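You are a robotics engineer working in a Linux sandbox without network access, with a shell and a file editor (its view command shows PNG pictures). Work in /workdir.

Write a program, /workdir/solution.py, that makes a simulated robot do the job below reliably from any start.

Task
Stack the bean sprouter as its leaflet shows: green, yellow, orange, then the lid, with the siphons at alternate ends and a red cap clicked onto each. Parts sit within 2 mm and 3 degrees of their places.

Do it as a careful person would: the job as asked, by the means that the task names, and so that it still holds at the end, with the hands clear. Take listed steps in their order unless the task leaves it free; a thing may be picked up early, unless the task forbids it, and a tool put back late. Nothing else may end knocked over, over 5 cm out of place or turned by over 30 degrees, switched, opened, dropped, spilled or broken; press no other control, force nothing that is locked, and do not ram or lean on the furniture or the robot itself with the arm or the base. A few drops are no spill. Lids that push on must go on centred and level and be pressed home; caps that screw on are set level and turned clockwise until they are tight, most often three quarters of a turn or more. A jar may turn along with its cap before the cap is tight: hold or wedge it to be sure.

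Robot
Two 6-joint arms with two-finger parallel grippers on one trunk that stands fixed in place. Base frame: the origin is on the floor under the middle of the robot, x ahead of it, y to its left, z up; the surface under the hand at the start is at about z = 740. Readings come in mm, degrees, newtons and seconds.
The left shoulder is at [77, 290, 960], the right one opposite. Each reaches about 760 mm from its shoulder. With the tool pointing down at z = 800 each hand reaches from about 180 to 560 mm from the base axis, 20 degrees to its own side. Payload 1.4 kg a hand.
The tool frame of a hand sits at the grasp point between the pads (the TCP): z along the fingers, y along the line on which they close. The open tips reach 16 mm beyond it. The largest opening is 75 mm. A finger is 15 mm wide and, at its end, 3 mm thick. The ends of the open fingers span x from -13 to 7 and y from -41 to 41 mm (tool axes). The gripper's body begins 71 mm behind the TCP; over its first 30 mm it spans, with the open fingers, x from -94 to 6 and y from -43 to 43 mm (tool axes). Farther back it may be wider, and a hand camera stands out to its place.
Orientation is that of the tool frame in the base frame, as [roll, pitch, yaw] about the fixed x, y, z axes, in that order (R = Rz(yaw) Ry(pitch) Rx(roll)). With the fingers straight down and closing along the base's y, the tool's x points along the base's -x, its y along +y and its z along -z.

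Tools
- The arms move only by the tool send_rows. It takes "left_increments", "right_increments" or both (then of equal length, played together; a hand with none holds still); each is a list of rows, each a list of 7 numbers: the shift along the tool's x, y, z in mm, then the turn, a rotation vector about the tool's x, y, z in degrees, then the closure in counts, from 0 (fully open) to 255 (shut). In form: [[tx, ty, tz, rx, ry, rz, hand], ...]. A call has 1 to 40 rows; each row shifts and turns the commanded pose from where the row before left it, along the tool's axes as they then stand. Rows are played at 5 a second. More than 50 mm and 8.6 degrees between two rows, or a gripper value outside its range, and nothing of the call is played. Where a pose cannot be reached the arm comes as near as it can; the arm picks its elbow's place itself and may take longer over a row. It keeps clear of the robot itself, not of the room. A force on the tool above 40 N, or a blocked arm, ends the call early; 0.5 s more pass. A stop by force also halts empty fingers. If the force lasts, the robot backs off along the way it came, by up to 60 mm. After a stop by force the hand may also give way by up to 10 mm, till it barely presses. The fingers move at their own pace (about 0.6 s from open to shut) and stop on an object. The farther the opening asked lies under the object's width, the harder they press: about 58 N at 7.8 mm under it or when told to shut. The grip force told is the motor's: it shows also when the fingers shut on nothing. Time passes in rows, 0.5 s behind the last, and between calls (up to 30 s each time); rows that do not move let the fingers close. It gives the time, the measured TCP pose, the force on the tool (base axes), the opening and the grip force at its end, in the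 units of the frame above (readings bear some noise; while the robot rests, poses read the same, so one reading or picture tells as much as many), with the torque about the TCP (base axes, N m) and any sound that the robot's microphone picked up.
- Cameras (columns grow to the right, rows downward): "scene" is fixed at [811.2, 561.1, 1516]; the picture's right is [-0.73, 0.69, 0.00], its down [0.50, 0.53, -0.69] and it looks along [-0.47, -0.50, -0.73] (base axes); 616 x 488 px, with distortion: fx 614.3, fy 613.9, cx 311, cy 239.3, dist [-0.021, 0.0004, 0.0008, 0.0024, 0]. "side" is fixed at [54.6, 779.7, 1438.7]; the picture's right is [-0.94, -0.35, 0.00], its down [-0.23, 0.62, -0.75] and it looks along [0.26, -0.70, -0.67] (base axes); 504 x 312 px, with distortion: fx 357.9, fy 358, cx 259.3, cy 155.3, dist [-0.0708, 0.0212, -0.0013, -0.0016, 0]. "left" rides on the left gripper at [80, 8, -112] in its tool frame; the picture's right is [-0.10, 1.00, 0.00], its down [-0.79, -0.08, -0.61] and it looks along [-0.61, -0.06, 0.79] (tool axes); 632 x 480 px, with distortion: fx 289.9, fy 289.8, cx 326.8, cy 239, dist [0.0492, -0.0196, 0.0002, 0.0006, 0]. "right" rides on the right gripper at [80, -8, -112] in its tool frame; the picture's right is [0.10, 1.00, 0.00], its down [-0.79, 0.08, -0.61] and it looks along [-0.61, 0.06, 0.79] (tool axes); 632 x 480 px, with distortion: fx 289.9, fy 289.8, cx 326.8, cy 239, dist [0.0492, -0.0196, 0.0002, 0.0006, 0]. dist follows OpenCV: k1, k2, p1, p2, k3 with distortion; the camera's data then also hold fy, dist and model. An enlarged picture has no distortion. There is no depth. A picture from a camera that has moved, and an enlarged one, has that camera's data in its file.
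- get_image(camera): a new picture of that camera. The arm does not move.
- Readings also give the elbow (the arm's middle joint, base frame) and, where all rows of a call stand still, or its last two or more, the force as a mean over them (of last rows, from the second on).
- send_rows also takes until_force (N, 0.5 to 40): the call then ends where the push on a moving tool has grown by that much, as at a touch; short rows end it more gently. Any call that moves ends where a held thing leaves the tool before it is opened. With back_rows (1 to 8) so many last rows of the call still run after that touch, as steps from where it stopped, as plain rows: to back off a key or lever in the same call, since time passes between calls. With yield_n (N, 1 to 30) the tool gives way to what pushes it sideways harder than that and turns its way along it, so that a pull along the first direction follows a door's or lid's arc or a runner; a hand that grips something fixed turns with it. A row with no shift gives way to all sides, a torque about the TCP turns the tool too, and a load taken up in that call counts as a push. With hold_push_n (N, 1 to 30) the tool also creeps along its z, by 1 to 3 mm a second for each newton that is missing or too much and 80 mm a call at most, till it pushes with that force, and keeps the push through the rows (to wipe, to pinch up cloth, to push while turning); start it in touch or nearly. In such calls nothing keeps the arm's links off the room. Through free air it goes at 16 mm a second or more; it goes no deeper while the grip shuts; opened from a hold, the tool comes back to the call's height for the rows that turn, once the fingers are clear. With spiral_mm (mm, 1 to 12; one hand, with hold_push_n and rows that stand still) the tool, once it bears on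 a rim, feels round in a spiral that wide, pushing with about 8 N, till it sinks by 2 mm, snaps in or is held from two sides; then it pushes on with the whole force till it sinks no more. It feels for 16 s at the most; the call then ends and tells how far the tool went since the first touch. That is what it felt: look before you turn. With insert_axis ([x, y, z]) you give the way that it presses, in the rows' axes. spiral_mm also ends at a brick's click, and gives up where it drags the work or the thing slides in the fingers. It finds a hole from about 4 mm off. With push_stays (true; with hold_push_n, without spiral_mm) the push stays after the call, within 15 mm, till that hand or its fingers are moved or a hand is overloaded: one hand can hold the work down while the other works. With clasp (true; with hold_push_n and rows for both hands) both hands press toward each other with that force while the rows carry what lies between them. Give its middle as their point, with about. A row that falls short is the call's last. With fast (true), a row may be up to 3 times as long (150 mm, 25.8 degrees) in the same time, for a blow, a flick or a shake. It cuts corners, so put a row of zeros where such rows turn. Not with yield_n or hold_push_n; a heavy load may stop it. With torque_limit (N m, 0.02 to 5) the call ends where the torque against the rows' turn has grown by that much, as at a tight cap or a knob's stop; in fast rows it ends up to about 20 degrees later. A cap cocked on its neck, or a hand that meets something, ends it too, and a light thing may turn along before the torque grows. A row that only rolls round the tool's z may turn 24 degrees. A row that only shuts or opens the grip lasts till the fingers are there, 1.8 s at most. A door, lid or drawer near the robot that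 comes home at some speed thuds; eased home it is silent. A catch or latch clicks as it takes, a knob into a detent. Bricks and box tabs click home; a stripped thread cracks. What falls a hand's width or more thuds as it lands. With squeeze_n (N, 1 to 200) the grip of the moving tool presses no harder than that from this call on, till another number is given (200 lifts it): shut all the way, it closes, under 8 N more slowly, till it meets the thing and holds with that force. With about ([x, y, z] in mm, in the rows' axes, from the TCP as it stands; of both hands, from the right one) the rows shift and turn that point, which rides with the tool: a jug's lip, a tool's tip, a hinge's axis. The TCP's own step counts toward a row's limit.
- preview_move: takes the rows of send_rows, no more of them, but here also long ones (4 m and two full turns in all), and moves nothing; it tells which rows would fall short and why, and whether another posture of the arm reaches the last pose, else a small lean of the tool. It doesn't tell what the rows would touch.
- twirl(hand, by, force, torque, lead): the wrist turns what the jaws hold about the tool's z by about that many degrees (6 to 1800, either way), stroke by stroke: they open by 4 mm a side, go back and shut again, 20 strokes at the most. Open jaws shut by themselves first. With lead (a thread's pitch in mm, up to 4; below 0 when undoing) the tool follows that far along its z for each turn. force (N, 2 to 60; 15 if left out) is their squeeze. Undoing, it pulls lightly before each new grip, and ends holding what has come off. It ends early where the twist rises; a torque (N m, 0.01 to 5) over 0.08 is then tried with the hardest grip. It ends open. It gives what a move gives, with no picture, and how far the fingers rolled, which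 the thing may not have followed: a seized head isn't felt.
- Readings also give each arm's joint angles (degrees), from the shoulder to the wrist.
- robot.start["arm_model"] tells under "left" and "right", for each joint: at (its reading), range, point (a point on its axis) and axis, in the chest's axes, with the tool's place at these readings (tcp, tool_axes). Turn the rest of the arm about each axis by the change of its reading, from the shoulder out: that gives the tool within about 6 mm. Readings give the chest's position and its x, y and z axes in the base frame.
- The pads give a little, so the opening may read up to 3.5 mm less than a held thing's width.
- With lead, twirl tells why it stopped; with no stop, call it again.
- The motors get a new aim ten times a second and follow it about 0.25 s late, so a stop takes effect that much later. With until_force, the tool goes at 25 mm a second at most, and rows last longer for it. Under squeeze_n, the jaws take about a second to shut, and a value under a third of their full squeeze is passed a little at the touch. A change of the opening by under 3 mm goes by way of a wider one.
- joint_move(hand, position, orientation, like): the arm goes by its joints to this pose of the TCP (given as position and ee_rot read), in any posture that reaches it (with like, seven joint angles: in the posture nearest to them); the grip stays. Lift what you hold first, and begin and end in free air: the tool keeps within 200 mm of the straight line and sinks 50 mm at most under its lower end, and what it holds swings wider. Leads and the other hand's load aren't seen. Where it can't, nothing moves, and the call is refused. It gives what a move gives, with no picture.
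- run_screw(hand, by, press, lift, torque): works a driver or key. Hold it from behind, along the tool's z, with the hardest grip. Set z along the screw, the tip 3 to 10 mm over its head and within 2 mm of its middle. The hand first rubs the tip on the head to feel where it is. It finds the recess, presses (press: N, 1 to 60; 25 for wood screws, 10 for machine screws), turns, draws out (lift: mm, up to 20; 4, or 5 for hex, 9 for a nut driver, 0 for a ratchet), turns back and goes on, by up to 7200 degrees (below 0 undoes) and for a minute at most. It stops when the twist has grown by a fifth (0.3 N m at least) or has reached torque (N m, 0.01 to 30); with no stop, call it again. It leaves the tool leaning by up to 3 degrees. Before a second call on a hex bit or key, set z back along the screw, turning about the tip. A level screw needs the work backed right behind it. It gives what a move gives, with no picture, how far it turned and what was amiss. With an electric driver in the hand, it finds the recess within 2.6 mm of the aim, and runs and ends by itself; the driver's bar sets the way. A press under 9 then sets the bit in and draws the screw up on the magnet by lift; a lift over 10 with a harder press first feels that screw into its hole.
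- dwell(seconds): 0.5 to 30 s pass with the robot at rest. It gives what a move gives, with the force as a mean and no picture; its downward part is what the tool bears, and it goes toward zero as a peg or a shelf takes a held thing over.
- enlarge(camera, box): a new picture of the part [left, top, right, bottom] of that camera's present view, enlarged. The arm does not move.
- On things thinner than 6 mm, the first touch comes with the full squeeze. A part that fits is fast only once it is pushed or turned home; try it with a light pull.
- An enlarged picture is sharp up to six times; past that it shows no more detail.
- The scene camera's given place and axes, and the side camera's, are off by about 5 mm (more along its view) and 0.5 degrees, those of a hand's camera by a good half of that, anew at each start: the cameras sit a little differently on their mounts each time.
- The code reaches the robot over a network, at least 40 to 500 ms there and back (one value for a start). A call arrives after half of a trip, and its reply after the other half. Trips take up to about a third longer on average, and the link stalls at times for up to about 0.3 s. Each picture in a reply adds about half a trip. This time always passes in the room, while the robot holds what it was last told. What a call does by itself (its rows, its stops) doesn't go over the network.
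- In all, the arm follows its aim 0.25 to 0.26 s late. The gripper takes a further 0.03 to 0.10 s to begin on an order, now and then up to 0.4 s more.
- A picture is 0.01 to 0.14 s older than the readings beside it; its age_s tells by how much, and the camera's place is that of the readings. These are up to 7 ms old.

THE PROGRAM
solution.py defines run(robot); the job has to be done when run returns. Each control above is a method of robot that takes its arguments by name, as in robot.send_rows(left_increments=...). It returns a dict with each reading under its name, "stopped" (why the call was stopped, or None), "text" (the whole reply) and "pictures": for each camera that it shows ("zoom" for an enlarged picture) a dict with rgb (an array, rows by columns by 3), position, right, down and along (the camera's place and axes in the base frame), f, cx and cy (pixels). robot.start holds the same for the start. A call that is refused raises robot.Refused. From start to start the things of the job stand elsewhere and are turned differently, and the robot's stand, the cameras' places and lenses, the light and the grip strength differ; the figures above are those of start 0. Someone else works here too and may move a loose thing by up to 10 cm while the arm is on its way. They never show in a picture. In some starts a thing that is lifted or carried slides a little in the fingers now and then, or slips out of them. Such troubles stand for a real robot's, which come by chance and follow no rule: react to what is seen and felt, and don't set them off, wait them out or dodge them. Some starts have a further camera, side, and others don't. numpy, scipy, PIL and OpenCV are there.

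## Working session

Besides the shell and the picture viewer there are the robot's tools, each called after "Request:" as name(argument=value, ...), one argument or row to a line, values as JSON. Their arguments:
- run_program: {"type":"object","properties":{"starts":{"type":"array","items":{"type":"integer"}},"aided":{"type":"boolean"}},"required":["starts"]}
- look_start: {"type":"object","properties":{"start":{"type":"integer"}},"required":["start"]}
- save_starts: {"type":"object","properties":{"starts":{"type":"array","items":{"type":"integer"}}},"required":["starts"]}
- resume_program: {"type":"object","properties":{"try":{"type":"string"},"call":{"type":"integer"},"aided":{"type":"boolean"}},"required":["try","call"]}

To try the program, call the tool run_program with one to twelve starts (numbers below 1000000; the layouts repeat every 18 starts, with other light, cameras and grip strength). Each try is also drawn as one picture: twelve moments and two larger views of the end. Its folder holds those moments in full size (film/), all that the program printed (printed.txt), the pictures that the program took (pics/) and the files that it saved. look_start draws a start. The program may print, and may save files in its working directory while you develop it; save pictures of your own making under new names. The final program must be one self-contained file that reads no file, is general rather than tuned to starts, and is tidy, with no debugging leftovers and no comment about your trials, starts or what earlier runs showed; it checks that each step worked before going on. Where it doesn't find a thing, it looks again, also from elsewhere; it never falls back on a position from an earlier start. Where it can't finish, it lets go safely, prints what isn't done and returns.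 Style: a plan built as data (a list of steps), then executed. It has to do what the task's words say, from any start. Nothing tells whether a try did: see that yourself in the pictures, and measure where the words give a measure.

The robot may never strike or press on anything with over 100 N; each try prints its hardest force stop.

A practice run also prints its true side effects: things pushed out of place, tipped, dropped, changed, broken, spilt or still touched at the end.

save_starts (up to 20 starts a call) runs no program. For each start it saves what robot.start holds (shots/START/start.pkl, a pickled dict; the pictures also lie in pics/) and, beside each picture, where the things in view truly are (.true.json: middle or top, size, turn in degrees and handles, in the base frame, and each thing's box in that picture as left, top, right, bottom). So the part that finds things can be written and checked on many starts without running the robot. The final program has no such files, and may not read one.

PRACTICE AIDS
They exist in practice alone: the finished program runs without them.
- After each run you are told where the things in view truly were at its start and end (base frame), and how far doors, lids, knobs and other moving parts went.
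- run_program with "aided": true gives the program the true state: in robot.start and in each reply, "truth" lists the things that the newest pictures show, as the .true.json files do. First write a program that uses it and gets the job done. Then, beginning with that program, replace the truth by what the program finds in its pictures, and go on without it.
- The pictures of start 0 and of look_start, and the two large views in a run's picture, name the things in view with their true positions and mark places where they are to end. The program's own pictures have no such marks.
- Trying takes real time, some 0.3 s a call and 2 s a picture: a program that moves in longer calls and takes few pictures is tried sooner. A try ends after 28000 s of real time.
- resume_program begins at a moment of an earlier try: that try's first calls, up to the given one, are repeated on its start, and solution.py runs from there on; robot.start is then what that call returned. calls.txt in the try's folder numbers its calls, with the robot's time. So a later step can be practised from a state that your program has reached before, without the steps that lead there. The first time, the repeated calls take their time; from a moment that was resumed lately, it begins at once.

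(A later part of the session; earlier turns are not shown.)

View /workdir/runs/049_start150/film.png

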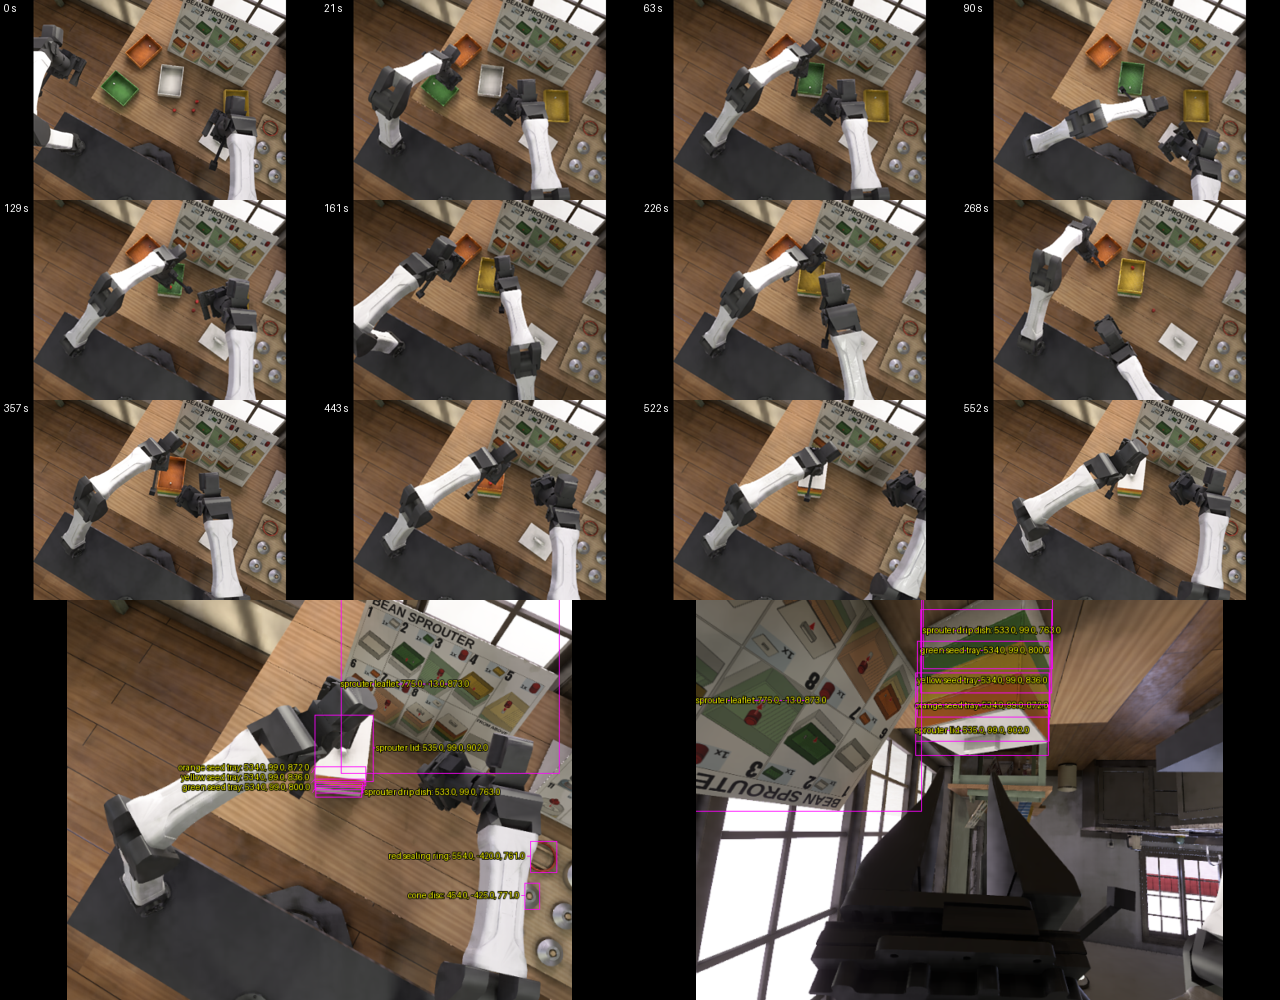

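```bash
cd /workdir; cat dev/drift.py | head -40; sed -n '/def measure_stack/,/def recover/p;/def assemble/,/def withdraw/p' solution.py; ls runs/049_start150 runs/049_start150/pics | tail -8
```

```text
import sys,re,glob,numpy as np
np.set_printoptions(precision=2,suppress=True)
D={}
for f in [f for r in sys.argv[1:] for f in glob.glob(f'/workdir/runs/{int(r):03d}_*/log.txt')]:
    last={}; ev=None; cur=None
    for l in open(f):
        if ' MOVE ' in l: cur='cap' if 'MOVE cap' in l else 'box'
        if '] enter' in l: ev='enter'
        if 'grasp miss' in l: ev='grasp'
        m=re.search(r'rows (\w+) (\d+) \[([^]]*)\] F \[[^]]*\] gap ([\d.]+)',l)
        if not m: continue
        h,n,p,g=m[1],int(m[2]),np.array(m[3].split(),float),float(m[4])
        if h in last and ev:
            q=last[h]; d=p-q; b=np.array([77,290 if h=='left' else -290]); r=q[:2]-b; R=np.linalg.norm(r); r/=R
            if n==1 and abs(d[2])<4 and ev in('enter','grasp'): k=ev+' fingers'; ev+='2'
            else: k=ev; ev=None
            D.setdefault((cur,k,int(R>400)+int(R>500)),[]).append([d[:2]@r,r[0]*d[1]-r[1]*d[0],d[2]])
        last[h]=p
for k in sorted(D):
    a=np.array(D[k]); print(k,len(a),a.mean(0),a.std(0))
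    def measure_stack(self, name, base):
        """Looks at the whole stack, to learn where the dish is under each tier."""
        world = self.world
        world.rest(name, base, 0.1)
        world.loosen(name, 0.5, 0, 0, 0.3)
        tiers = world.restack(name)
        self.eyes.look(self.eyes.fixed + HANDS, tiers)
        for tier in tiers:
            dish = inv(world.frame(tier)) @ world.frame("dish")
            self.plumb[tier] = level(*dish[:2, 3], 0, wrap(yaw_of(dish), 180))

    def recover(self):
    def assemble(self, step):
        """Makes attempts until the part is found in its place."""
        world = self.world
        world.clicked, tolerance = False, 0.8
        names = [name for name in PARTS if kind_of(name) == step.part and name not in world.base_of]
        for _ in range(ATTEMPTS):
            try:
                self.recover()
                name = min(names, key=lambda name: self.offset(name, step.base).max())
                if self.sits(name, step.base):
                    world.join(name, step.base)
                    if name in CAPS:
                        return
                    self.measure_stack(name, step.base)
                    if self.centred(name, step.base, 1.25, tolerance):
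                        return
                    world.reopen(name)
                    tolerance += 0.25
                self.attempt(step, names)
            except self.troubles as trouble:
                print(f"{step.part} onto {step.base}: {trouble}")
                if self.fruitless == 2:
                    break
        raise Trouble("too many attempts")

    def withdraw(self):
554_zoom.json
554_zoom.png
555_zoom.json
555_zoom.png
556_left.json
556_left.png
557_zoom.json
557_zoom.png
```

Request:
run_program(
  starts=[157,158,159,160,161,162,163,164,165,166,167,168],
)

```text
start 157: the program ran to its end; ended at 512 s after 423 calls; force stops 0; side effects: none; picture: runs/050_start157/film.png
truly, at the start (base frame, mm): sprouter drip dish middle [424.0, 198.0, 763.0], turned 3.0 degrees; green seed tray middle [313.0, 397.0, 762.0], turned -68.0 degrees; yellow seed tray middle [563.0, 27.0, 762.0], turned -92.0 degrees; orange seed tray middle [533.0, 368.0, 762.0], turned 11.0 degrees; sprouter lid middle [366.0, -115.0, 756.0], turned -174.0 degrees; siphon cap middle [373.0, 94.0, 750.0], turned -35.0 degrees; siphon cap middle [273.0, 196.0, 750.0], turned -123.0 degrees; siphon cap middle [430.0, 46.0, 750.0], turned 149.0 degrees; cone disc middle [314.0, -275.0, 771.0], turned -90.0 degrees; cone disc middle [404.0, -275.0, 771.0], turned -90.0 degrees; cone disc middle [314.0, -370.0, 771.0], turned -90.0 degrees; red sealing ring middle [504.0, -270.0, 761.0], turned -90.0 degrees; sprouter leaflet middle [744.0, 203.0, 873.0], turned -88.0 degrees; cone disc middle [404.0, -370.0, 771.0], turned -90.0 degrees; drying board middle [414.0, -370.0, 760.0], turned -90.0 degrees
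truly, at the end (base frame, mm): sprouter drip dish middle [424.0, 198.0, 763.0], turned 3.0 degrees; green seed tray middle [424.0, 198.0, 800.0], turned 3.0 degrees; yellow seed tray middle [424.0, 198.0, 836.0], turned -177.0 degrees; orange seed tray middle [424.0, 198.0, 872.0], turned 3.0 degrees; sprouter lid middle [424.0, 198.0, 902.0], turned -177.0 degrees; siphon cap middle [466.0, 200.0, 801.0], turned -91.0 degrees; siphon cap middle [382.0, 196.0, 837.0], turned -45.0 degrees; siphon cap middle [466.0, 200.0, 873.0], turned 167.0 degrees; cone disc middle [314.0, -275.0, 771.0], turned -90.0 degrees; cone disc middle [404.0, -275.0, 771.0], turned -90.0 degrees; sprouter leaflet middle [744.0, 203.0, 873.0], turned -88.0 degrees; red sealing ring middle [504.0, -270.0, 761.0], turned -90.0 degrees
green on dish: 0.2 mm and 0.0 degrees off
cap on green: clicked
yellow on green: 0.5 mm and 0.2 degrees off
cap on yellow: clicked
orange on yellow: 0.5 mm and 0.0 degrees off
cap on orange: clicked
lid on orange: 0.3 mm and 0.0 degrees off
The sprouter is stacked.

start 158: the program ran to its end; ended at 444 s after 456 calls; force stops 0; side effects: none; picture: runs/050_start158/film.png
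truly, at the start (base frame, mm): sprouter drip dish middle [443.0, 119.0, 763.0], turned -87.0 degrees; green seed tray middle [303.0, 317.0, 762.0], turned -90.0 degrees; yellow seed tray middle [528.0, -79.0, 762.0], turned -116.0 degrees; orange seed tray middle [491.0, 330.0, 762.0], turned -86.0 degrees; sprouter lid middle [356.0, -91.0, 756.0], turned -85.0 degrees; siphon cap middle [311.0, 134.0, 750.0], turned -7.0 degrees; siphon cap middle [292.0, 57.0, 750.0], turned -94.0 degrees; siphon cap middle [256.0, -20.0, 750.0], turned -49.0 degrees; cone disc middle [314.0, -325.0, 771.0], turned -90.0 degrees; cone disc middle [404.0, -325.0, 771.0], turned -90.0 degrees; red sealing ring middle [504.0, -320.0, 761.0], turned -90.0 degrees; cone disc middle [314.0, -420.0, 771.0], turned -90.0 degrees; cone disc middle [404.0, -420.0, 771.0], turned -90.0 degrees; drying board middle [414.0, -420.0, 760.0], turned -90.0 degrees; drum hood middle [504.0, -420.0, 777.0], turned -90.0 degrees; cone disc middle [314.0, -515.0, 771.0], turned -90.0 degrees
truly, at the end (base frame, mm): sprouter drip dish middle [443.0, 119.0, 763.0], turned -87.0 degrees; green seed tray middle [443.0, 119.0, 800.0], turned 92.0 degrees; yellow seed tray middle [444.0, 120.0, 836.0], turned -87.0 degrees; orange seed tray middle [444.0, 120.0, 872.0], turned 93.0 degrees; sprouter lid middle [444.0, 119.0, 902.0], turned -87.0 degrees; siphon cap middle [441.0, 161.0, 801.0], turned 101.0 degrees; siphon cap middle [445.0, 78.0, 837.0], turned 44.0 degrees; siphon cap middle [442.0, 162.0, 873.0], turned -105.0 degrees; cone disc middle [404.0, -325.0, 771.0], turned -90.0 degrees; red sealing ring middle [504.0, -320.0, 761.0], turned -90.0 degrees; cone disc middle [314.0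, -325.0, 771.0], turned -90.0 degrees; sprouter leaflet middle [751.0, 188.0, 873.0], turned -83.0 degrees; cone disc middle [404.0, -420.0, 771.0], turned -90.0 degrees; drum hood middle [504.0, -420.0, 777.0], turned -90.0 degrees; cone disc middle [314.0, -420.0, 771.0], turned -90.0 degrees; drying board middle [414.0, -420.0, 760.0], turned -90.0 degrees
green on dish: 0.3 mm and 0.2 degrees off
cap onto green: cap 3 not seen where expected
cap on green: clicked
yellow on green: 0.4 mm and 0.1 degrees off
cap on yellow: clicked
orange on yellow: 0.4 mm and 0.2 degrees off
cap on orange: clicked
lid on orange: 0.8 mm and 0.1 degrees off
The sprouter is stacked.

start 159: the program ran to its end; ended at 565 s after 465 calls; force stops 0; side effects: none; picture: runs/050_start159/film.png
truly, at the start (base frame, mm): sprouter drip dish middle [452.0, 57.0, 763.0], turned 1.0 degrees; green seed tray middle [307.0, 257.0, 762.0], turned -97.0 degrees; yellow seed tray middle [512.0, -161.0, 762.0], turned -120.0 degrees; orange seed tray middle [472.0, 301.0, 762.0], turned 108.0 degrees; sprouter lid middle [314.0, -252.0, 756.0], turned 81.0 degrees; siphon cap middle [307.0, 27.0, 750.0], turned -160.0 degrees; siphon cap middle [289.0, 87.0, 750.0], turned -161.0 degrees; siphon cap middle [333.0, -43.0, 750.0], turned -3.0 degrees; cone disc middle [264.0, -425.0, 771.0], turned -90.0 degrees; cone disc middle [354.0, -425.0, 771.0], turned -90.0 degrees; red sealing ring middle [454.0, -420.0, 761.0], turned -90.0 degrees
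truly, at the end (base frame, mm): sprouter drip dish middle [452.0, 57.0, 763.0], turned 1.0 degrees; green seed tray middle [452.0, 57.0, 800.0], turned 1.0 degrees; yellow seed tray middle [453.0, 57.0, 836.0], turned -179.0 degrees; orange seed tray middle [452.0, 57.0, 872.0], turned 1.0 degrees; sprouter lid middle [452.0, 57.0, 902.0], turned 1.0 degrees; siphon cap middle [494.0, 58.0, 873.0], turned -139.0 degrees; sprouter leaflet middle [716.0, 71.0, 873.0], turned -91.0 degrees
green on dish: 0.4 mm and 0.0 degrees off
cap on green: clicked
yellow on green: 0.2 mm and 0.1 degrees off
cap on yellow: clicked
orange on yellow: 0.5 mm and 0.1 degrees off
cap on orange: clicked
lid on orange: 0.1 mm and 0.1 degrees off
The sprouter is stacked.

start 160: the program ran to its end; ended at 558 s after 524 calls; force stops 0; side effects: none; picture: runs/050_start160/film.png
truly, at the start (base frame, mm): sprouter drip dish middle [385.0, 158.0, 763.0], turned -2.0 degrees; green seed tray middle [251.0, 314.0, 762.0], turned -87.0 degrees; yellow seed tray middle [459.0, -17.0, 762.0], turned 99.0 degrees; orange seed tray middle [507.0, 369.0, 762.0], turned 91.0 degrees; sprouter lid middle [258.0, -40.0, 756.0], turned -86.0 degrees; siphon cap middle [276.0, 99.0, 750.0], turned -22.0 degrees; siphon cap middle [207.0, 120.0, 750.0], turned -8.0 degrees; siphon cap middle [282.0, 180.0, 750.0], turned -170.0 degrees; cone disc middle [264.0, -325.0, 771.0], turned -90.0 degrees; cone disc middle [354.0, -325.0, 771.0], turned -90.0 degrees; red sealing ring middle [454.0, -320.0, 761.0], turned -90.0 degrees; sprouter leaflet middle [659.0, 38.0, 873.0], turned -93.0 degrees; cone disc middle [264.0, -420.0, 771.0], turned -90.0 degrees; cone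 disc middle [354.0, -420.0, 771.0], turned -90.0 degrees; drying board middle [364.0, -420.0, 760.0], turned -90.0 degrees; drum hood middle [454.0, -420.0, 777.0], turned -90.0 degrees
truly, at the end (base frame, mm): sprouter drip dish middle [385.0, 158.0, 763.0], turned -2.0 degrees; green seed tray middle [385.0, 158.0, 800.0], turned -2.0 degrees; yellow seed tray middle [385.0, 158.0, 836.0], turned 178.0 degrees; orange seed tray middle [384.0, 158.0, 872.0], turned -2.0 degrees; sprouter lid middle [384.0, 158.0, 902.0], turned -2.0 degrees; siphon cap middle [427.0, 157.0, 801.0], turned -24.0 degrees; siphon cap middle [426.0, 157.0, 873.0], turned -53.0 degrees; sprouter leaflet middle [659.0, 38.0, 873.0], turned -93.0 degrees; cone disc middle [354.0, -325.0, 771.0], turned -90.0 degrees; cone disc middle [264.0, -325.0, 771.0], turned -90.0 degrees; red sealing ring middle [454.0, -320.0, 761.0], turned -90.0 degrees
green on dish: 0.2 mm and 0.0 degrees off
cap on green: clicked
yellow onto green: yellow not seen where expected
yellow on green: 0.3 mm and 0.3 degrees off
cap on yellow: clicked
orange on yellow: 0.5 mm and 0.1 degrees off
cap on orange: clicked
lid on orange: 0.5 mm and 0.1 degrees off
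The sprouter is stacked.

start 161: the program ran to its end; ended at 587 s after 516 calls; force stops 0; side effects: none; picture: runs/050_start161/film.png
truly, at the start (base frame, mm): sprouter drip dish middle [384.0, -4.0, 763.0], turned -63.0 degrees; green seed tray middle [289.0, 234.0, 762.0], turned 14.0 degrees; yellow seed tray middle [479.0, -204.0, 762.0], turned -90.0 degrees; orange seed tray middle [465.0, 296.0, 762.0], turned -101.0 degrees; sprouter lid middle [319.0, -210.0, 756.0], turned 116.0 degrees; siphon cap middle [253.0, 107.0, 750.0], turned -93.0 degrees; siphon cap middle [195.0, 48.0, 750.0], turned 104.0 degrees; siphon cap middle [205.0, -5.0, 750.0], turned 34.0 degrees; cone disc middle [354.0, -425.0, 771.0], turned -90.0 degrees; cone disc middle [264.0, -425.0, 771.0], turned -90.0 degrees; red sealing ring middle [454.0, -420.0, 761.0], turned -90.0 degrees; cone disc middle [354.0, -520.0, 771.0], turned -90.0 degrees; cone disc middle [264.0, -520.0, 771.0], turned -90.0 degrees; drying board middle [364.0, -520.0, 760.0], turned -90.0 degrees; drum hood middle [454.0, -520.0, 777.0], turned -90.0 degrees; sprouter leaflet middle [678.0, 9.0, 873.0], turned -91.0 degrees
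truly, at the end (base frame, mm): sprouter drip dish middle [384.0, -4.0, 763.0], turned -63.0 degrees; green seed tray middle [384.0, -3.0, 800.0], turned -63.0 degrees; yellow seed tray middle [384.0, -4.0, 836.0], turned 117.0 degrees; orange seed tray middle [384.0, -4.0, 872.0], turned -63.0 degrees; sprouter lid middle [384.0, -4.0, 902.0], turned 117.0 degrees; siphon cap middle [403.0, -41.0, 801.0], turned -112.0 degrees; siphon cap middle [403.0, -42.0, 873.0], turned 159.0 degrees; siphon cap middle [365.0, 34.0, 837.0], turned 16.0 degrees; cone disc middle [354.0, -425.0, 771.0], turned -90.0 degrees; cone disc middle [264.0, -425.0, 771.0], turned -90.0 degrees; red sealing ring middle [454.0, -420.0, 761.0], turned -90.0 degrees; sprouter leaflet middle [678.0, 9.0, 873.0], turned -91.0 degrees; cone disc middle [354.0, -520.0, 771.0], turned -90.0 degrees; drum hood middle [454.0, -520.0, 777.0], turned -90.0 degrees; cone disc middle [264.0, -520.0, 771.0], turned -90.0 degrees; drying board middle [364.0, -520.0, 760.0], turned -90.0 degrees
green on dish: 0.1 mm and 0.1 degrees off
cap on green: clicked
yellow on green: 1.0 mm and 0.0 degrees off
cap on yellow: clicked
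orange on yellow: 0.5 mm and 0.1 degrees off
cap onto orange: no clear way for the right hand
cap onto orange: no clear way for the right hand
cap on orange: clicked
lid on orange: 0.3 mm and 0.1 degrees off
The sprouter is stacked.

start 162: the program ran to its end; ended at 675 s after 479 calls; force stops 0; side effects: none; picture: runs/050_start162/film.png
truly, at the start (base frame, mm): sprouter drip dish middle [411.0, 46.0, 763.0], turned 89.0 degrees; green seed tray middle [313.0, 353.0, 762.0], turned 70.0 degrees; yellow seed tray middle [489.0, -167.0, 762.0], turned 112.0 degrees; orange seed tray middle [542.0, 311.0, 762.0], turned -121.0 degrees; sprouter lid middle [301.0, -152.0, 756.0], turned 134.0 degrees; siphon cap middle [316.0, 200.0, 750.0], turned -49.0 degrees; siphon cap middle [266.0, 156.0, 750.0], turned 11.0 degrees; siphon cap middle [253.0, 108.0, 750.0], turned 77.0 degrees; cone disc middle [264.0, -375.0, 771.0], turned -90.0 degrees; cone disc middle [354.0, -375.0, 771.0], turned -90.0 degrees; red sealing ring middle [454.0, -370.0, 761.0], turned -90.0 degrees; cone disc middle [264.0, -470.0, 771.0], turned -90.0 degrees; cone disc middle [354.0, -470.0, 771.0], turned -90.0 degrees; sprouter leaflet middle [690.0, -30.0, 873.0], turned -91.0 degrees; drying board middle [364.0, -470.0, 760.0], turned -90.0 degrees; drum hood middle [454.0, -470.0, 777.0], turned -90.0 degrees
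truly, at the end (base frame, mm): sprouter drip dish middle [411.0, 46.0, 763.0], turned 89.0 degrees; green seed tray middle [412.0, 46.0, 800.0], turned -91.0 degrees; yellow seed tray middle [412.0, 46.0, 836.0], turned 89.0 degrees; orange seed tray middle [412.0, 46.0, 872.0], turned -91.0 degrees; sprouter lid middle [412.0, 46.0, 902.0], turned 89.0 degrees; siphon cap middle [411.0, 4.0, 801.0], turned 9.0 degrees; siphon cap middle [412.0, 88.0, 837.0], turned 13.0 degrees; siphon cap middle [411.0, 4.0, 873.0], turned -133.0 degrees; sprouter leaflet middle [690.0, -30.0, 873.0], turned -91.0 degrees; cone disc middle [354.0, -375.0, 771.0], turned -90.0 degrees; cone disc middle [264.0, -375.0, 771.0], turned -90.0 degrees; red sealing ring middle [454.0, -370.0, 761.0], turned -90.0 degrees
green onto dish: green not seen where expected
green on dish: 0.5 mm and 0.1 degrees off
cap on green: clicked
yellow on green: 0.3 mm and 0.0 degrees off
cap onto yellow: cap 2 has left the fingers
cap on yellow: clicked
orange on yellow: 0.6 mm and 0.1 degrees off
cap on orange: clicked
lid on orange: 0.4 mm and 0.1 degrees off
The sprouter is stacked.

start 163: the program ran to its end; ended at 544 s after 480 calls; force stops 0; side effects: none; picture: runs/050_start163/film.png
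truly, at the start (base frame, mm): sprouter drip dish middle [476.0, -39.0, 763.0], turned -167.0 degrees; green seed tray middle [293.0, 165.0, 762.0], turned -97.0 degrees; yellow seed tray middle [440.0, -337.0, 762.0], turned 178.0 degrees; orange seed tray middle [485.0, 204.0, 762.0], turned 108.0 degrees; sprouter lid middle [307.0, -167.0, 756.0], turned -95.0 degrees; siphon cap middle [235.0, 60.0, 750.0], turned -2.0 degrees; siphon cap middle [248.0, -13.0, 750.0], turned 37.0 degrees; siphon cap middle [323.0, 7.0, 750.0], turned -93.0 degrees; cone disc middle [354.0, -475.0, 771.0], turned -90.0 degrees; cone disc middle [264.0, -475.0, 771.0], turned -90.0 degrees; red sealing ring middle [454.0, -470.0, 761.0], turned -90.0 degrees; cone disc middle [354.0, -570.0, 771.0], turned -90.0 degrees; cone disc middle [264.0, -570.0, 771.0], turned -90.0 degrees; drying board middle [364.0, -570.0, 760.0], turned -90.0 degrees; drum hood middle [454.0, -570.0, 777.0], turned -90.0 degrees; sprouter leaflet middle [695.0, -36.0, 873.0], turned -96.0 degrees
truly, at the end (base frame, mm): sprouter drip dish middle [476.0, -39.0, 763.0], turned -167.0 degrees; green seed tray middle [476.0, -39.0, 800.0], turned 13.0 degrees; yellow seed tray middle [476.0, -39.0, 836.0], turned -167.0 degrees; orange seed tray middle [477.0, -39.0, 872.0], turned 13.0 degrees; sprouter lid middle [476.0, -39.0, 902.0], turned -167.0 degrees; siphon cap middle [518.0, -29.0, 873.0], turned -65.0 degrees; siphon cap middle [435.0, -48.0, 837.0], turned -71.0 degrees; siphon cap middle [517.0, -29.0, 801.0], turned -50.0 degrees; sprouter leaflet middle [695.0, -36.0, 873.0], turned -96.0 degrees
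green on dish: 0.4 mm and 0.0 degrees off
cap on green: clicked
yellow on green: 0.6 mm and 0.3 degrees off
cap on yellow: clicked
orange on yellow: 0.1 mm and 0.1 degrees off
cap on orange: clicked
lid on orange: 0.2 mm and 0.2 degrees off
The sprouter is stacked.

start 164: the program ran to its end; ended at 1202 s after 992 calls; force stops 0; side effects: none; picture: runs/050_start164/film.png
truly, at the start (base frame, mm): sprouter drip dish middle [550.0, 111.0, 763.0], turned 176.0 degrees; green seed tray middle [401.0, 333.0, 762.0], turned 97.0 degrees; yellow seed tray middle [622.0, -164.0, 762.0], turned -5.0 degrees; orange seed tray middle [565.0, 273.0, 762.0], turned 82.0 degrees; sprouter lid middle [446.0, -177.0, 756.0], turned -91.0 degrees; siphon cap middle [434.0, 47.0, 750.0], turned 173.0 degrees; siphon cap middle [351.0, 177.0, 750.0], turned 21.0 degrees; siphon cap middle [462.0, -6.0, 750.0], turned -63.0 degrees; cone disc middle [364.0, -375.0, 771.0], turned -90.0 degrees; cone disc middle [454.0, -375.0, 771.0], turned -90.0 degrees
truly, at the end (base frame, mm): sprouter drip dish middle [551.0, 111.0, 763.0], turned 176.0 degrees; green seed tray middle [552.0, 110.0, 800.0], turned 176.0 degrees; yellow seed tray middle [552.0, 110.0, 836.0], turned -4.0 degrees; orange seed tray middle [552.0, 109.0, 872.0], turned 176.0 degrees; sprouter lid middle [552.0, 110.0, 902.0], turned -4.0 degrees; siphon cap middle [594.0, 107.0, 837.0], turned -174.0 degrees; siphon cap middle [510.0, 112.0, 873.0], turned 2.0 degrees; siphon cap middle [510.0, 113.0, 801.0], turned -38.0 degrees; sprouter leaflet middle [805.0, 164.0, 873.0], turned -78.0 degrees; cone disc middle [364.0, -375.0, 771.0], turned -90.0 degrees; cone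 disc middle [454.0, -375.0, 771.0], turned -90.0 degrees; red sealing ring middle [554.0, -370.0, 761.0], turned -90.0 degrees
green on dish: 0.8 mm and 0.0 degrees off
cap onto green: cap 2 not seen where expected
cap on green: clicked
yellow on green: 0.6 mm and 0.0 degrees off
cap on yellow: clicked
orange on yellow: 0.5 mm and 0.1 degrees off
cap on orange: clicked
lid on orange: 0.9 mm and 0.0 degrees off
The sprouter is stacked.

start 165: the program ran to its end; ended at 534 s after 466 calls; force stops 0; side effects: none; picture: runs/050_start165/film.png
truly, at the start (base frame, mm): sprouter drip dish middle [431.0, 76.0, 763.0], turned 92.0 degrees; green seed tray middle [273.0, 393.0, 762.0], turned 43.0 degrees; yellow seed tray middle [443.0, -117.0, 762.0], turned 73.0 degrees; orange seed tray middle [520.0, 419.0, 762.0], turned -157.0 degrees; sprouter lid middle [296.0, -115.0, 756.0], turned -89.0 degrees; siphon cap middle [272.0, 204.0, 750.0], turned 0.0 degrees; siphon cap middle [241.0, 164.0, 750.0], turned -29.0 degrees; siphon cap middle [304.0, 18.0, 750.0], turned 106.0 degrees; cone disc middle [354.0, -325.0, 771.0], turned -90.0 degrees; cone disc middle [264.0, -325.0, 771.0], turned -90.0 degrees; red sealing ring middle [454.0, -320.0, 761.0], turned -90.0 degrees; cone disc middle [354.0, -420.0, 771.0], turned -90.0 degrees; cone disc middle [264.0, -420.0, 771.0], turned -90.0 degrees; drying board middle [364.0, -420.0, 760.0], turned -90.0 degrees; drum hood middle [454.0, -420.0, 777.0], turned -90.0 degrees; sprouter leaflet middle [671.0, 80.0, 873.0], turned -85.0 degrees
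truly, at the end (base frame, mm): sprouter drip dish middle [431.0, 76.0, 763.0], turned 92.0 degrees; green seed tray middle [431.0, 77.0, 800.0], turned -88.0 degrees; yellow seed tray middle [431.0, 76.0, 836.0], turned 92.0 degrees; orange seed tray middle [431.0, 76.0, 872.0], turned -88.0 degrees; sprouter lid middle [430.0, 77.0, 902.0], turned -89.0 degrees; siphon cap middle [432.0, 34.0, 873.0], turned 47.0 degrees; siphon cap middle [430.0, 118.0, 837.0], turned -88.0 degrees; siphon cap middle [432.0, 35.0, 801.0], turned -72.0 degrees; sprouter leaflet middle [671.0, 80.0, 873.0], turned -85.0 degrees; cone disc middle [354.0, -325.0, 771.0], turned -90.0 degrees; cone disc middle [264.0, -325.0, 771.0], turned -90.0 degrees; red sealing ring middle [454.0, -320.0, 761.0], turned -90.0 degrees
green on dish: 0.3 mm and 0.0 degrees off
cap on green: clicked
yellow on green: 0.4 mm and 0.1 degrees off
cap on yellow: clicked
orange on yellow: 0.4 mm and 0.0 degrees off
cap on orange: clicked
lid onto orange: lid not seen where expected
lid on orange: 1.0 mm and 0.0 degrees off
The sprouter is stacked.

start 166: the program ran to its end; ended at 712 s after 720 calls; force stops 0; side effects: none; picture: runs/050_start166/film.png
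truly, at the start (base frame, mm): sprouter drip dish middle [474.0, 78.0, 763.0], turned 58.0 degrees; green seed tray middle [337.0, 329.0, 762.0], turned -48.0 degrees; yellow seed tray middle [492.0, -115.0, 762.0], turned -93.0 degrees; orange seed tray middle [522.0, 328.0, 762.0], turned 93.0 degrees; sprouter lid middle [333.0, -172.0, 756.0], turned -109.0 degrees; siphon cap middle [263.0, 93.0, 750.0], turned 89.0 degrees; siphon cap middle [306.0, 41.0, 750.0], turned 48.0 degrees; siphon cap middle [310.0, 168.0, 750.0], turned 115.0 degrees; cone disc middle [314.0, -375.0, 771.0], turned -90.0 degrees; cone disc middle [404.0, -375.0, 771.0], turned -90.0 degrees; red sealing ring middle [504.0, -370.0, 761.0], turned -90.0 degrees; cone disc middle [314.0, -470.0, 771.0], turned -90.0 degrees; cone disc middle [404.0, -470.0, 771.0], turned -90.0 degrees; drying board middle [414.0, -470.0, 760.0], turned -90.0 degrees; sprouter leaflet middle [718.0, 130.0, 873.0], turned -96.0 degrees; drum hood middle [504.0, -470.0, 777.0], turned -90.0 degrees
truly, at the end (base frame, mm): sprouter drip dish middle [474.0, 78.0, 763.0], turned 57.0 degrees; green seed tray middle [474.0, 78.0, 800.0], turned 57.0 degrees; yellow seed tray middle [473.0, 78.0, 836.0], turned -123.0 degrees; orange seed tray middle [473.0, 78.0, 872.0], turned 57.0 degrees; sprouter lid middle [473.0, 79.0, 902.0], turned -123.0 degrees; siphon cap middle [496.0, 114.0, 873.0], turned 174.0 degrees; siphon cap middle [497.0, 114.0, 801.0], turned 60.0 degrees; siphon cap middle [451.0, 43.0, 837.0], turned 156.0 degrees; sprouter leaflet middle [718.0, 130.0, 873.0], turned -96.0 degrees
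green on dish: 0.7 mm and 0.0 degrees off
cap on green: clicked
yellow on green: 0.6 mm and 0.0 degrees off
cap on yellow: clicked
orange on yellow: 1.1 mm and 0.0 degrees off
cap on orange: clicked
lid on orange: 0.4 mm and 0.1 degrees off
The sprouter is stacked.

start 167: the program ran to its end; ended at 546 s after 482 calls; force stops 0; side effects: none; picture: runs/050_start167/film.png
truly, at the start (base frame, mm): sprouter drip dish middle [455.0, 160.0, 763.0], turned 113.0 degrees; green seed tray middle [262.0, 373.0, 762.0], turned -100.0 degrees; yellow seed tray middle [488.0, -62.0, 762.0], turned 106.0 degrees; orange seed tray middle [471.0, 413.0, 762.0], turned -140.0 degrees; sprouter lid middle [282.0, -13.0, 756.0], turned 70.0 degrees; siphon cap middle [348.0, 219.0, 750.0], turned 166.0 degrees; siphon cap middle [246.0, 223.0, 750.0], turned -88.0 degrees; siphon cap middle [282.0, 111.0, 750.0], turned 22.0 degrees; cone disc middle [264.0, -275.0, 771.0], turned -90.0 degrees; cone disc middle [354.0, -275.0, 771.0], turned -90.0 degrees; red sealing ring middle [454.0, -270.0, 761.0], turned -90.0 degrees; sprouter leaflet middle [683.0, 240.0, 873.0], turned -91.0 degrees; cone disc middle [264.0, -370.0, 771.0], turned -90.0 degrees; cone disc middle [354.0, -370.0, 771.0], turned -90.0 degrees; drying board middle [364.0, -370.0, 760.0], turned -90.0 degrees; drum hood middle [454.0, -370.0, 777.0], turned -90.0 degrees
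truly, at the end (base frame, mm): sprouter drip dish middle [455.0, 160.0, 763.0], turned 113.0 degrees; green seed tray middle [455.0, 159.0, 800.0], turned -66.0 degrees; yellow seed tray middle [455.0, 159.0, 836.0], turned 113.0 degrees; orange seed tray middle [455.0, 159.0, 872.0], turned -67.0 degrees; sprouter lid middle [455.0, 159.0, 902.0], turned 113.0 degrees; siphon cap middle [472.0, 121.0, 801.0], turned 146.0 degrees; siphon cap middle [471.0, 121.0, 873.0], turned -37.0 degrees; siphon cap middle [439.0, 198.0, 837.0], turned -74.0 degrees; cone disc middle [354.0, -275.0, 771.0], turned -90.0 degrees; red sealing ring middle [454.0, -270.0, 761.0], turned -90.0 degrees; cone disc middle [264.0, -275.0, 771.0], turned -90.0 degrees; sprouter leaflet middle [683.0, 240.0, 873.0], turned -91.0 degrees; drum hood middle [454.0, -370.0, 777.0], turned -90.0 degrees; cone disc middle [354.0, -370.0, 771.0], turned -90.0 degrees; drying board middle [364.0, -370.0, 760.0], turned -90.0 degrees; cone disc middle [264.0, -370.0, 771.0], turned -90.0 degrees
green on dish: 0.3 mm and 0.4 degrees off
cap on green: clicked
yellow on green: 0.4 mm and 0.1 degrees off
cap onto yellow: cap 3 not seen where expected
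cap on yellow: clicked
orange on yellow: 0.5 mm and 0.1 degrees off
cap on orange: clicked
lid on orange: 0.7 mm and 0.2 degrees off
The sprouter is stacked.

start 168: the program ran to its end; ended at 715 s after 635 calls; force stops 0; side effects: none; picture: runs/050_start168/film.png
truly, at the start (base frame, mm): sprouter drip dish middle [533.0, 99.0, 763.0], turned -159.0 degrees; green seed tray middle [382.0, 299.0, 762.0], turned 79.0 degrees; yellow seed tray middle [572.0, -232.0, 762.0], turned 26.0 degrees; orange seed tray middle [608.0, 293.0, 762.0], turned -17.0 degrees; sprouter lid middle [383.0, -233.0, 756.0], turned 82.0 degrees; siphon cap middle [416.0, 16.0, 750.0], turned -111.0 degrees; siphon cap middle [459.0, -65.0, 750.0], turned 95.0 degrees; siphon cap middle [506.0, -59.0, 750.0], turned -46.0 degrees; cone disc middle [364.0, -425.0, 771.0], turned -90.0 degrees; cone disc middle [454.0, -425.0, 771.0], turned -90.0 degrees; red sealing ring middle [554.0, -420.0, 761.0], turned -90.0 degrees; cone disc middle [364.0, -520.0, 771.0], turned -90.0 degrees
truly, at the end (base frame, mm): sprouter drip dish middle [533.0, 99.0, 763.0], turned -159.0 degrees; green seed tray middle [534.0, 100.0, 800.0], turned 21.0 degrees; yellow seed tray middle [533.0, 100.0, 836.0], turned -159.0 degrees; orange seed tray middle [534.0, 99.0, 872.0], turned 21.0 degrees; sprouter lid middle [534.0, 99.0, 902.0], turned 21.0 degrees; siphon cap middle [573.0, 115.0, 801.0], turned -46.0 degrees; sprouter leaflet middle [775.0, -13.0, 873.0], turned -89.0 degrees; cone disc middle [454.0, -425.0, 771.0], turned -90.0 degrees; red sealing ring middle [554.0, -420.0, 761.0], turned -90.0 degrees; cone disc middle [364.0, -425.0, 771.0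], turned -90.0 degrees
green on dish: 0.6 mm and 0.1 degrees off
cap on green: clicked
yellow on green: 0.3 mm and 0.1 degrees off
cap on yellow: clicked
orange on yellow: 0.6 mm and 0.0 degrees off
cap on orange: clicked
lid on orange: 0.4 mm and 0.3 degrees off
The sprouter is stacked.
```

```bash
cd /workdir; head -30 dev/sf.py; echo ----; head -30 dev/reg.py; echo ----; sed -n 200,204p runs/050_start164/calls.txt | cut -c1-250; ls runs/050_start164/pics | sort -n | tail -12 | tr '\n' ' '
```

```text
from util import *
ims=[]
for a in sys.argv[1:]:
    r,ns=a.split(':')
    for n in ns.split(','):
        v,args,f0,tr=loadfit(r,n); f=fit_pose(v,*args); im=draw(v)
        cv2.putText(im,f'{r}:{n} {v.camera} {args[0]} {f.support:.2f} {f.seen:.2f} {f.surprise:.1f}',(5,22),0,.7,(255,255,0),2); ims.append(im)
mont(ims,3 if len(ims)>4 else 2,sc=.75 if len(ims)>4 else 1)
----
import sys,re,glob,numpy as np
D={}
for f in [f for r in sys.argv[1:] for f in glob.glob(f'/workdir/runs/{int(r):03d}_*/log.txt')]:
    S=[l for l in open(f) if '] stack' in l]
    for l in S:
        it=re.findall(r'(\w+) \[([^]]*)\] t\[([^]]*)\]',l)
        for n,b,t in it:
            if 'nan' not in t: D.setdefault((n,it[-1][0]),[]).append((np.array(b.split(),float),np.array(t.split(),float)))
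for k in sorted(D):
    b,t=np.array(D[k]).transpose(1,0,2)
    s=(b*t).sum()/(b*b).sum()
    print(k,len(b),'slope %.2f'%s,'rms b %.2f t %.2f'%(np.sqrt((b*b).mean()),np.sqrt((t*t).mean())),'res %.2f'%np.sqrt(((t-s*b)**2).mean()),'err %.2f'%np.sqrt(((t-b)**2).mean()),'mean t',t.mean(0).round(2),'b',b.mean(0).round(2))
----
200 226.0 s preview_move
201 226.4 s preview_move
202 226.7 s preview_move
203 233.0 s send_rows
204 233.4 s enlarge
1036_zoom.json 1036_zoom.png 1037_zoom.json 1037_zoom.png 1038_zoom.json 1038_zoom.png 1039_zoom.json 1039_zoom.png 1040_left.json 1040_left.png 1041_zoom.json 1041_zoom.png 
```

View /workdir/runs/050_start164/film.png

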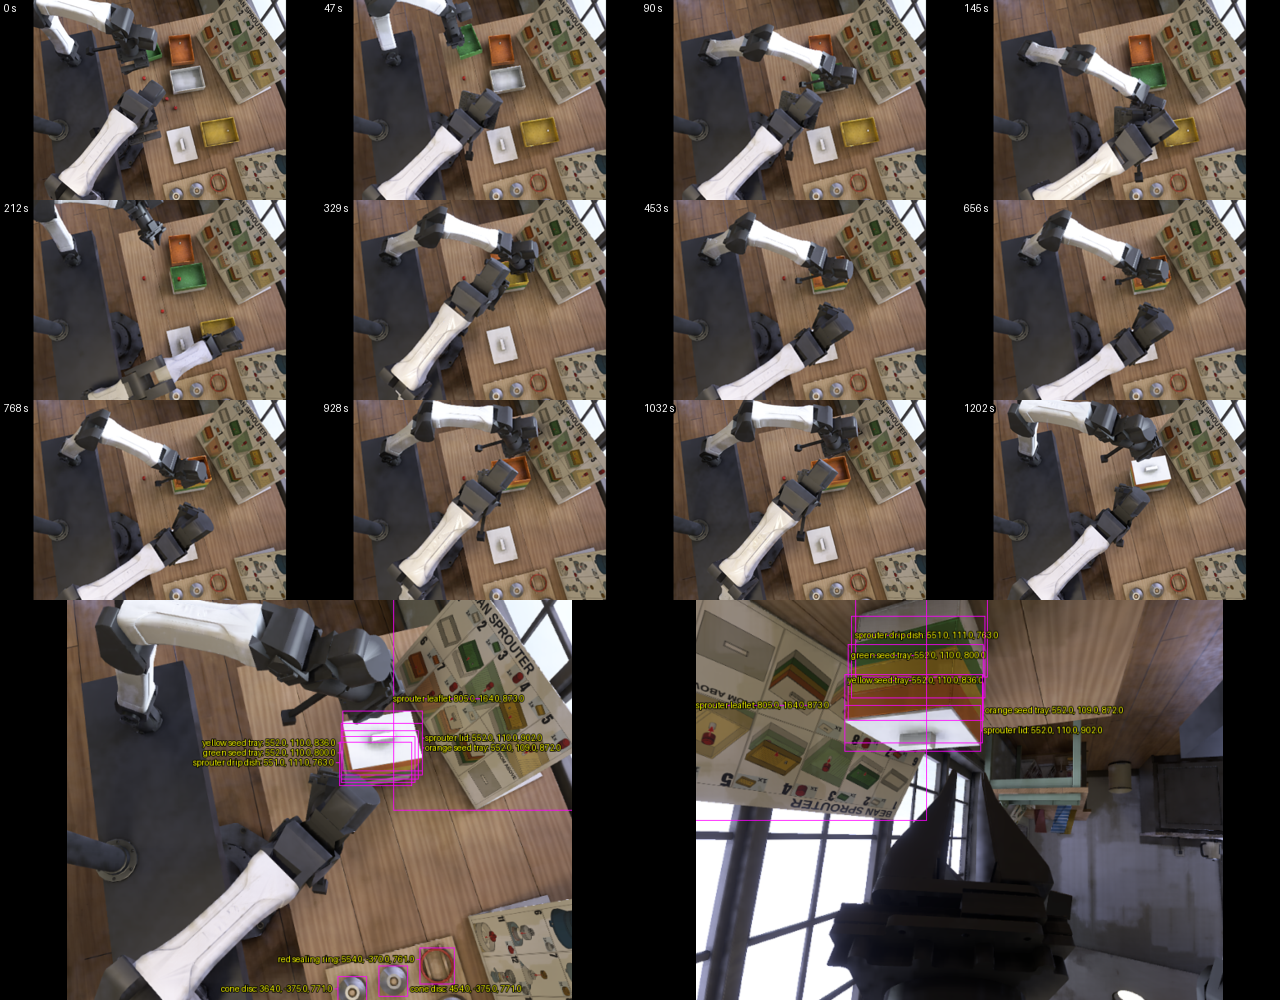

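```bash
cd /workdir && python3 dev/build.py dev && sed -n '/    def goal/,/    def make_room/p;/    def offset/,/    def measure_stack/p' dev/src/80_job.py
```

```text
    def goal(self, move):
        if move.base is None:
            return move.seat
        return (self.world.frame(move.base) if move.name in CAPS else self.footing(move.base)) @ move.seat

    def footing(self, base):
        """What the next tier is lined up with: it makes up for most of what the stack has strayed from the dish."""
        plumb = self.plumb[base]
        return self.world.frame(base) @ between(pose(), plumb, 0.7 / max(norm(plumb[:2, 3]), 1) ** 0.5)

    def make_room(self, hand, stops, point):
    def offset(self, name, base):
        """How far a part is from its place on a base: across, up, and in degrees."""
        miss = to_vector(self.world.seating(name, base)[1])
        return np.array([norm(miss[:2]), abs(miss[2]), 0 if name in CAPS else norm(miss[3:])])

    def sits(self, name, base):
        """Whether a part is on its base: a cap by its click, or else as the pictures show it."""
        world = self.world
        if name in CAPS and world.clicked:
            return True
        if name not in world.known or self.offset(name, base).max() > 8:
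            return False
        world.loosen(base, 0.5, 0, 0, 0.3)
        seen = self.eyes.look(HANDS + self.eyes.fixed, [name, base])[name]
        log_sits(self, name, base)  # DEV
        return seen and (self.offset(name, base) < ((1.5, 1, 2) if name in CAPS else (4, 2.5, 2))).all()

    def centred(self, name, base, allowed, tolerance):
        """Whether a tier is in line with the one below and with the dish, or else within a tolerance of its footing."""
        below = self.world.frame(base)
        *strays, miss = (norm((inv(T) @ self.world.frame(name))[:2, 3])
                         for T in (below, below @ self.plumb[base], self.footing(base)))
        return max(strays) < allowed or miss < tolerance

    def measure_stack(self, name, base):
```

Request:
run_program(
  starts=[164],
  aided=true,
)

```text
start 164: the program ran to its end; ended at 1041 s after 876 calls; force stops 0; side effects: none; picture: runs/051_start164/film.png
truly, at the start (base frame, mm): sprouter drip dish middle [550.0, 111.0, 763.0], turned 176.0 degrees; green seed tray middle [401.0, 333.0, 762.0], turned 97.0 degrees; yellow seed tray middle [622.0, -164.0, 762.0], turned -5.0 degrees; orange seed tray middle [565.0, 273.0, 762.0], turned 82.0 degrees; sprouter lid middle [446.0, -177.0, 756.0], turned -91.0 degrees; siphon cap middle [434.0, 47.0, 750.0], turned 173.0 degrees; siphon cap middle [351.0, 177.0, 750.0], turned 21.0 degrees; siphon cap middle [462.0, -6.0, 750.0], turned -63.0 degrees; cone disc middle [364.0, -375.0, 771.0], turned -90.0 degrees; cone disc middle [454.0, -375.0, 771.0], turned -90.0 degrees
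truly, at the end (base frame, mm): sprouter drip dish middle [551.0, 111.0, 763.0], turned 176.0 degrees; green seed tray middle [552.0, 110.0, 800.0], turned 176.0 degrees; yellow seed tray middle [552.0, 109.0, 836.0], turned -4.0 degrees; orange seed tray middle [552.0, 109.0, 872.0], turned 177.0 degrees; sprouter lid middle [552.0, 109.0, 902.0], turned 177.0 degrees; siphon cap middle [510.0, 113.0, 801.0], turned 19.0 degrees; siphon cap middle [510.0, 112.0, 873.0], turned 91.0 degrees; siphon cap middle [594.0, 107.0, 837.0], turned -52.0 degrees; sprouter leaflet middle [805.0, 164.0, 873.0], turned -78.0 degrees; cone disc middle [454.0, -375.0, 771.0], turned -90.0 degrees; red sealing ring middle [554.0, -370.0, 761.0], turned -90.0 degrees; cone disc middle [364.0, -375.0, 771.0], turned -90.0 degrees
green on dish: 0.6 mm and 0.0 degrees off
cap on green: clicked
yellow on green: 0.6 mm and 0.1 degrees off
cap on yellow: clicked
orange on yellow: 0.7 mm and 0.2 degrees off
cap on orange: clicked
lid on orange: 0.5 mm and 0.2 degrees off
The sprouter is stacked.
```

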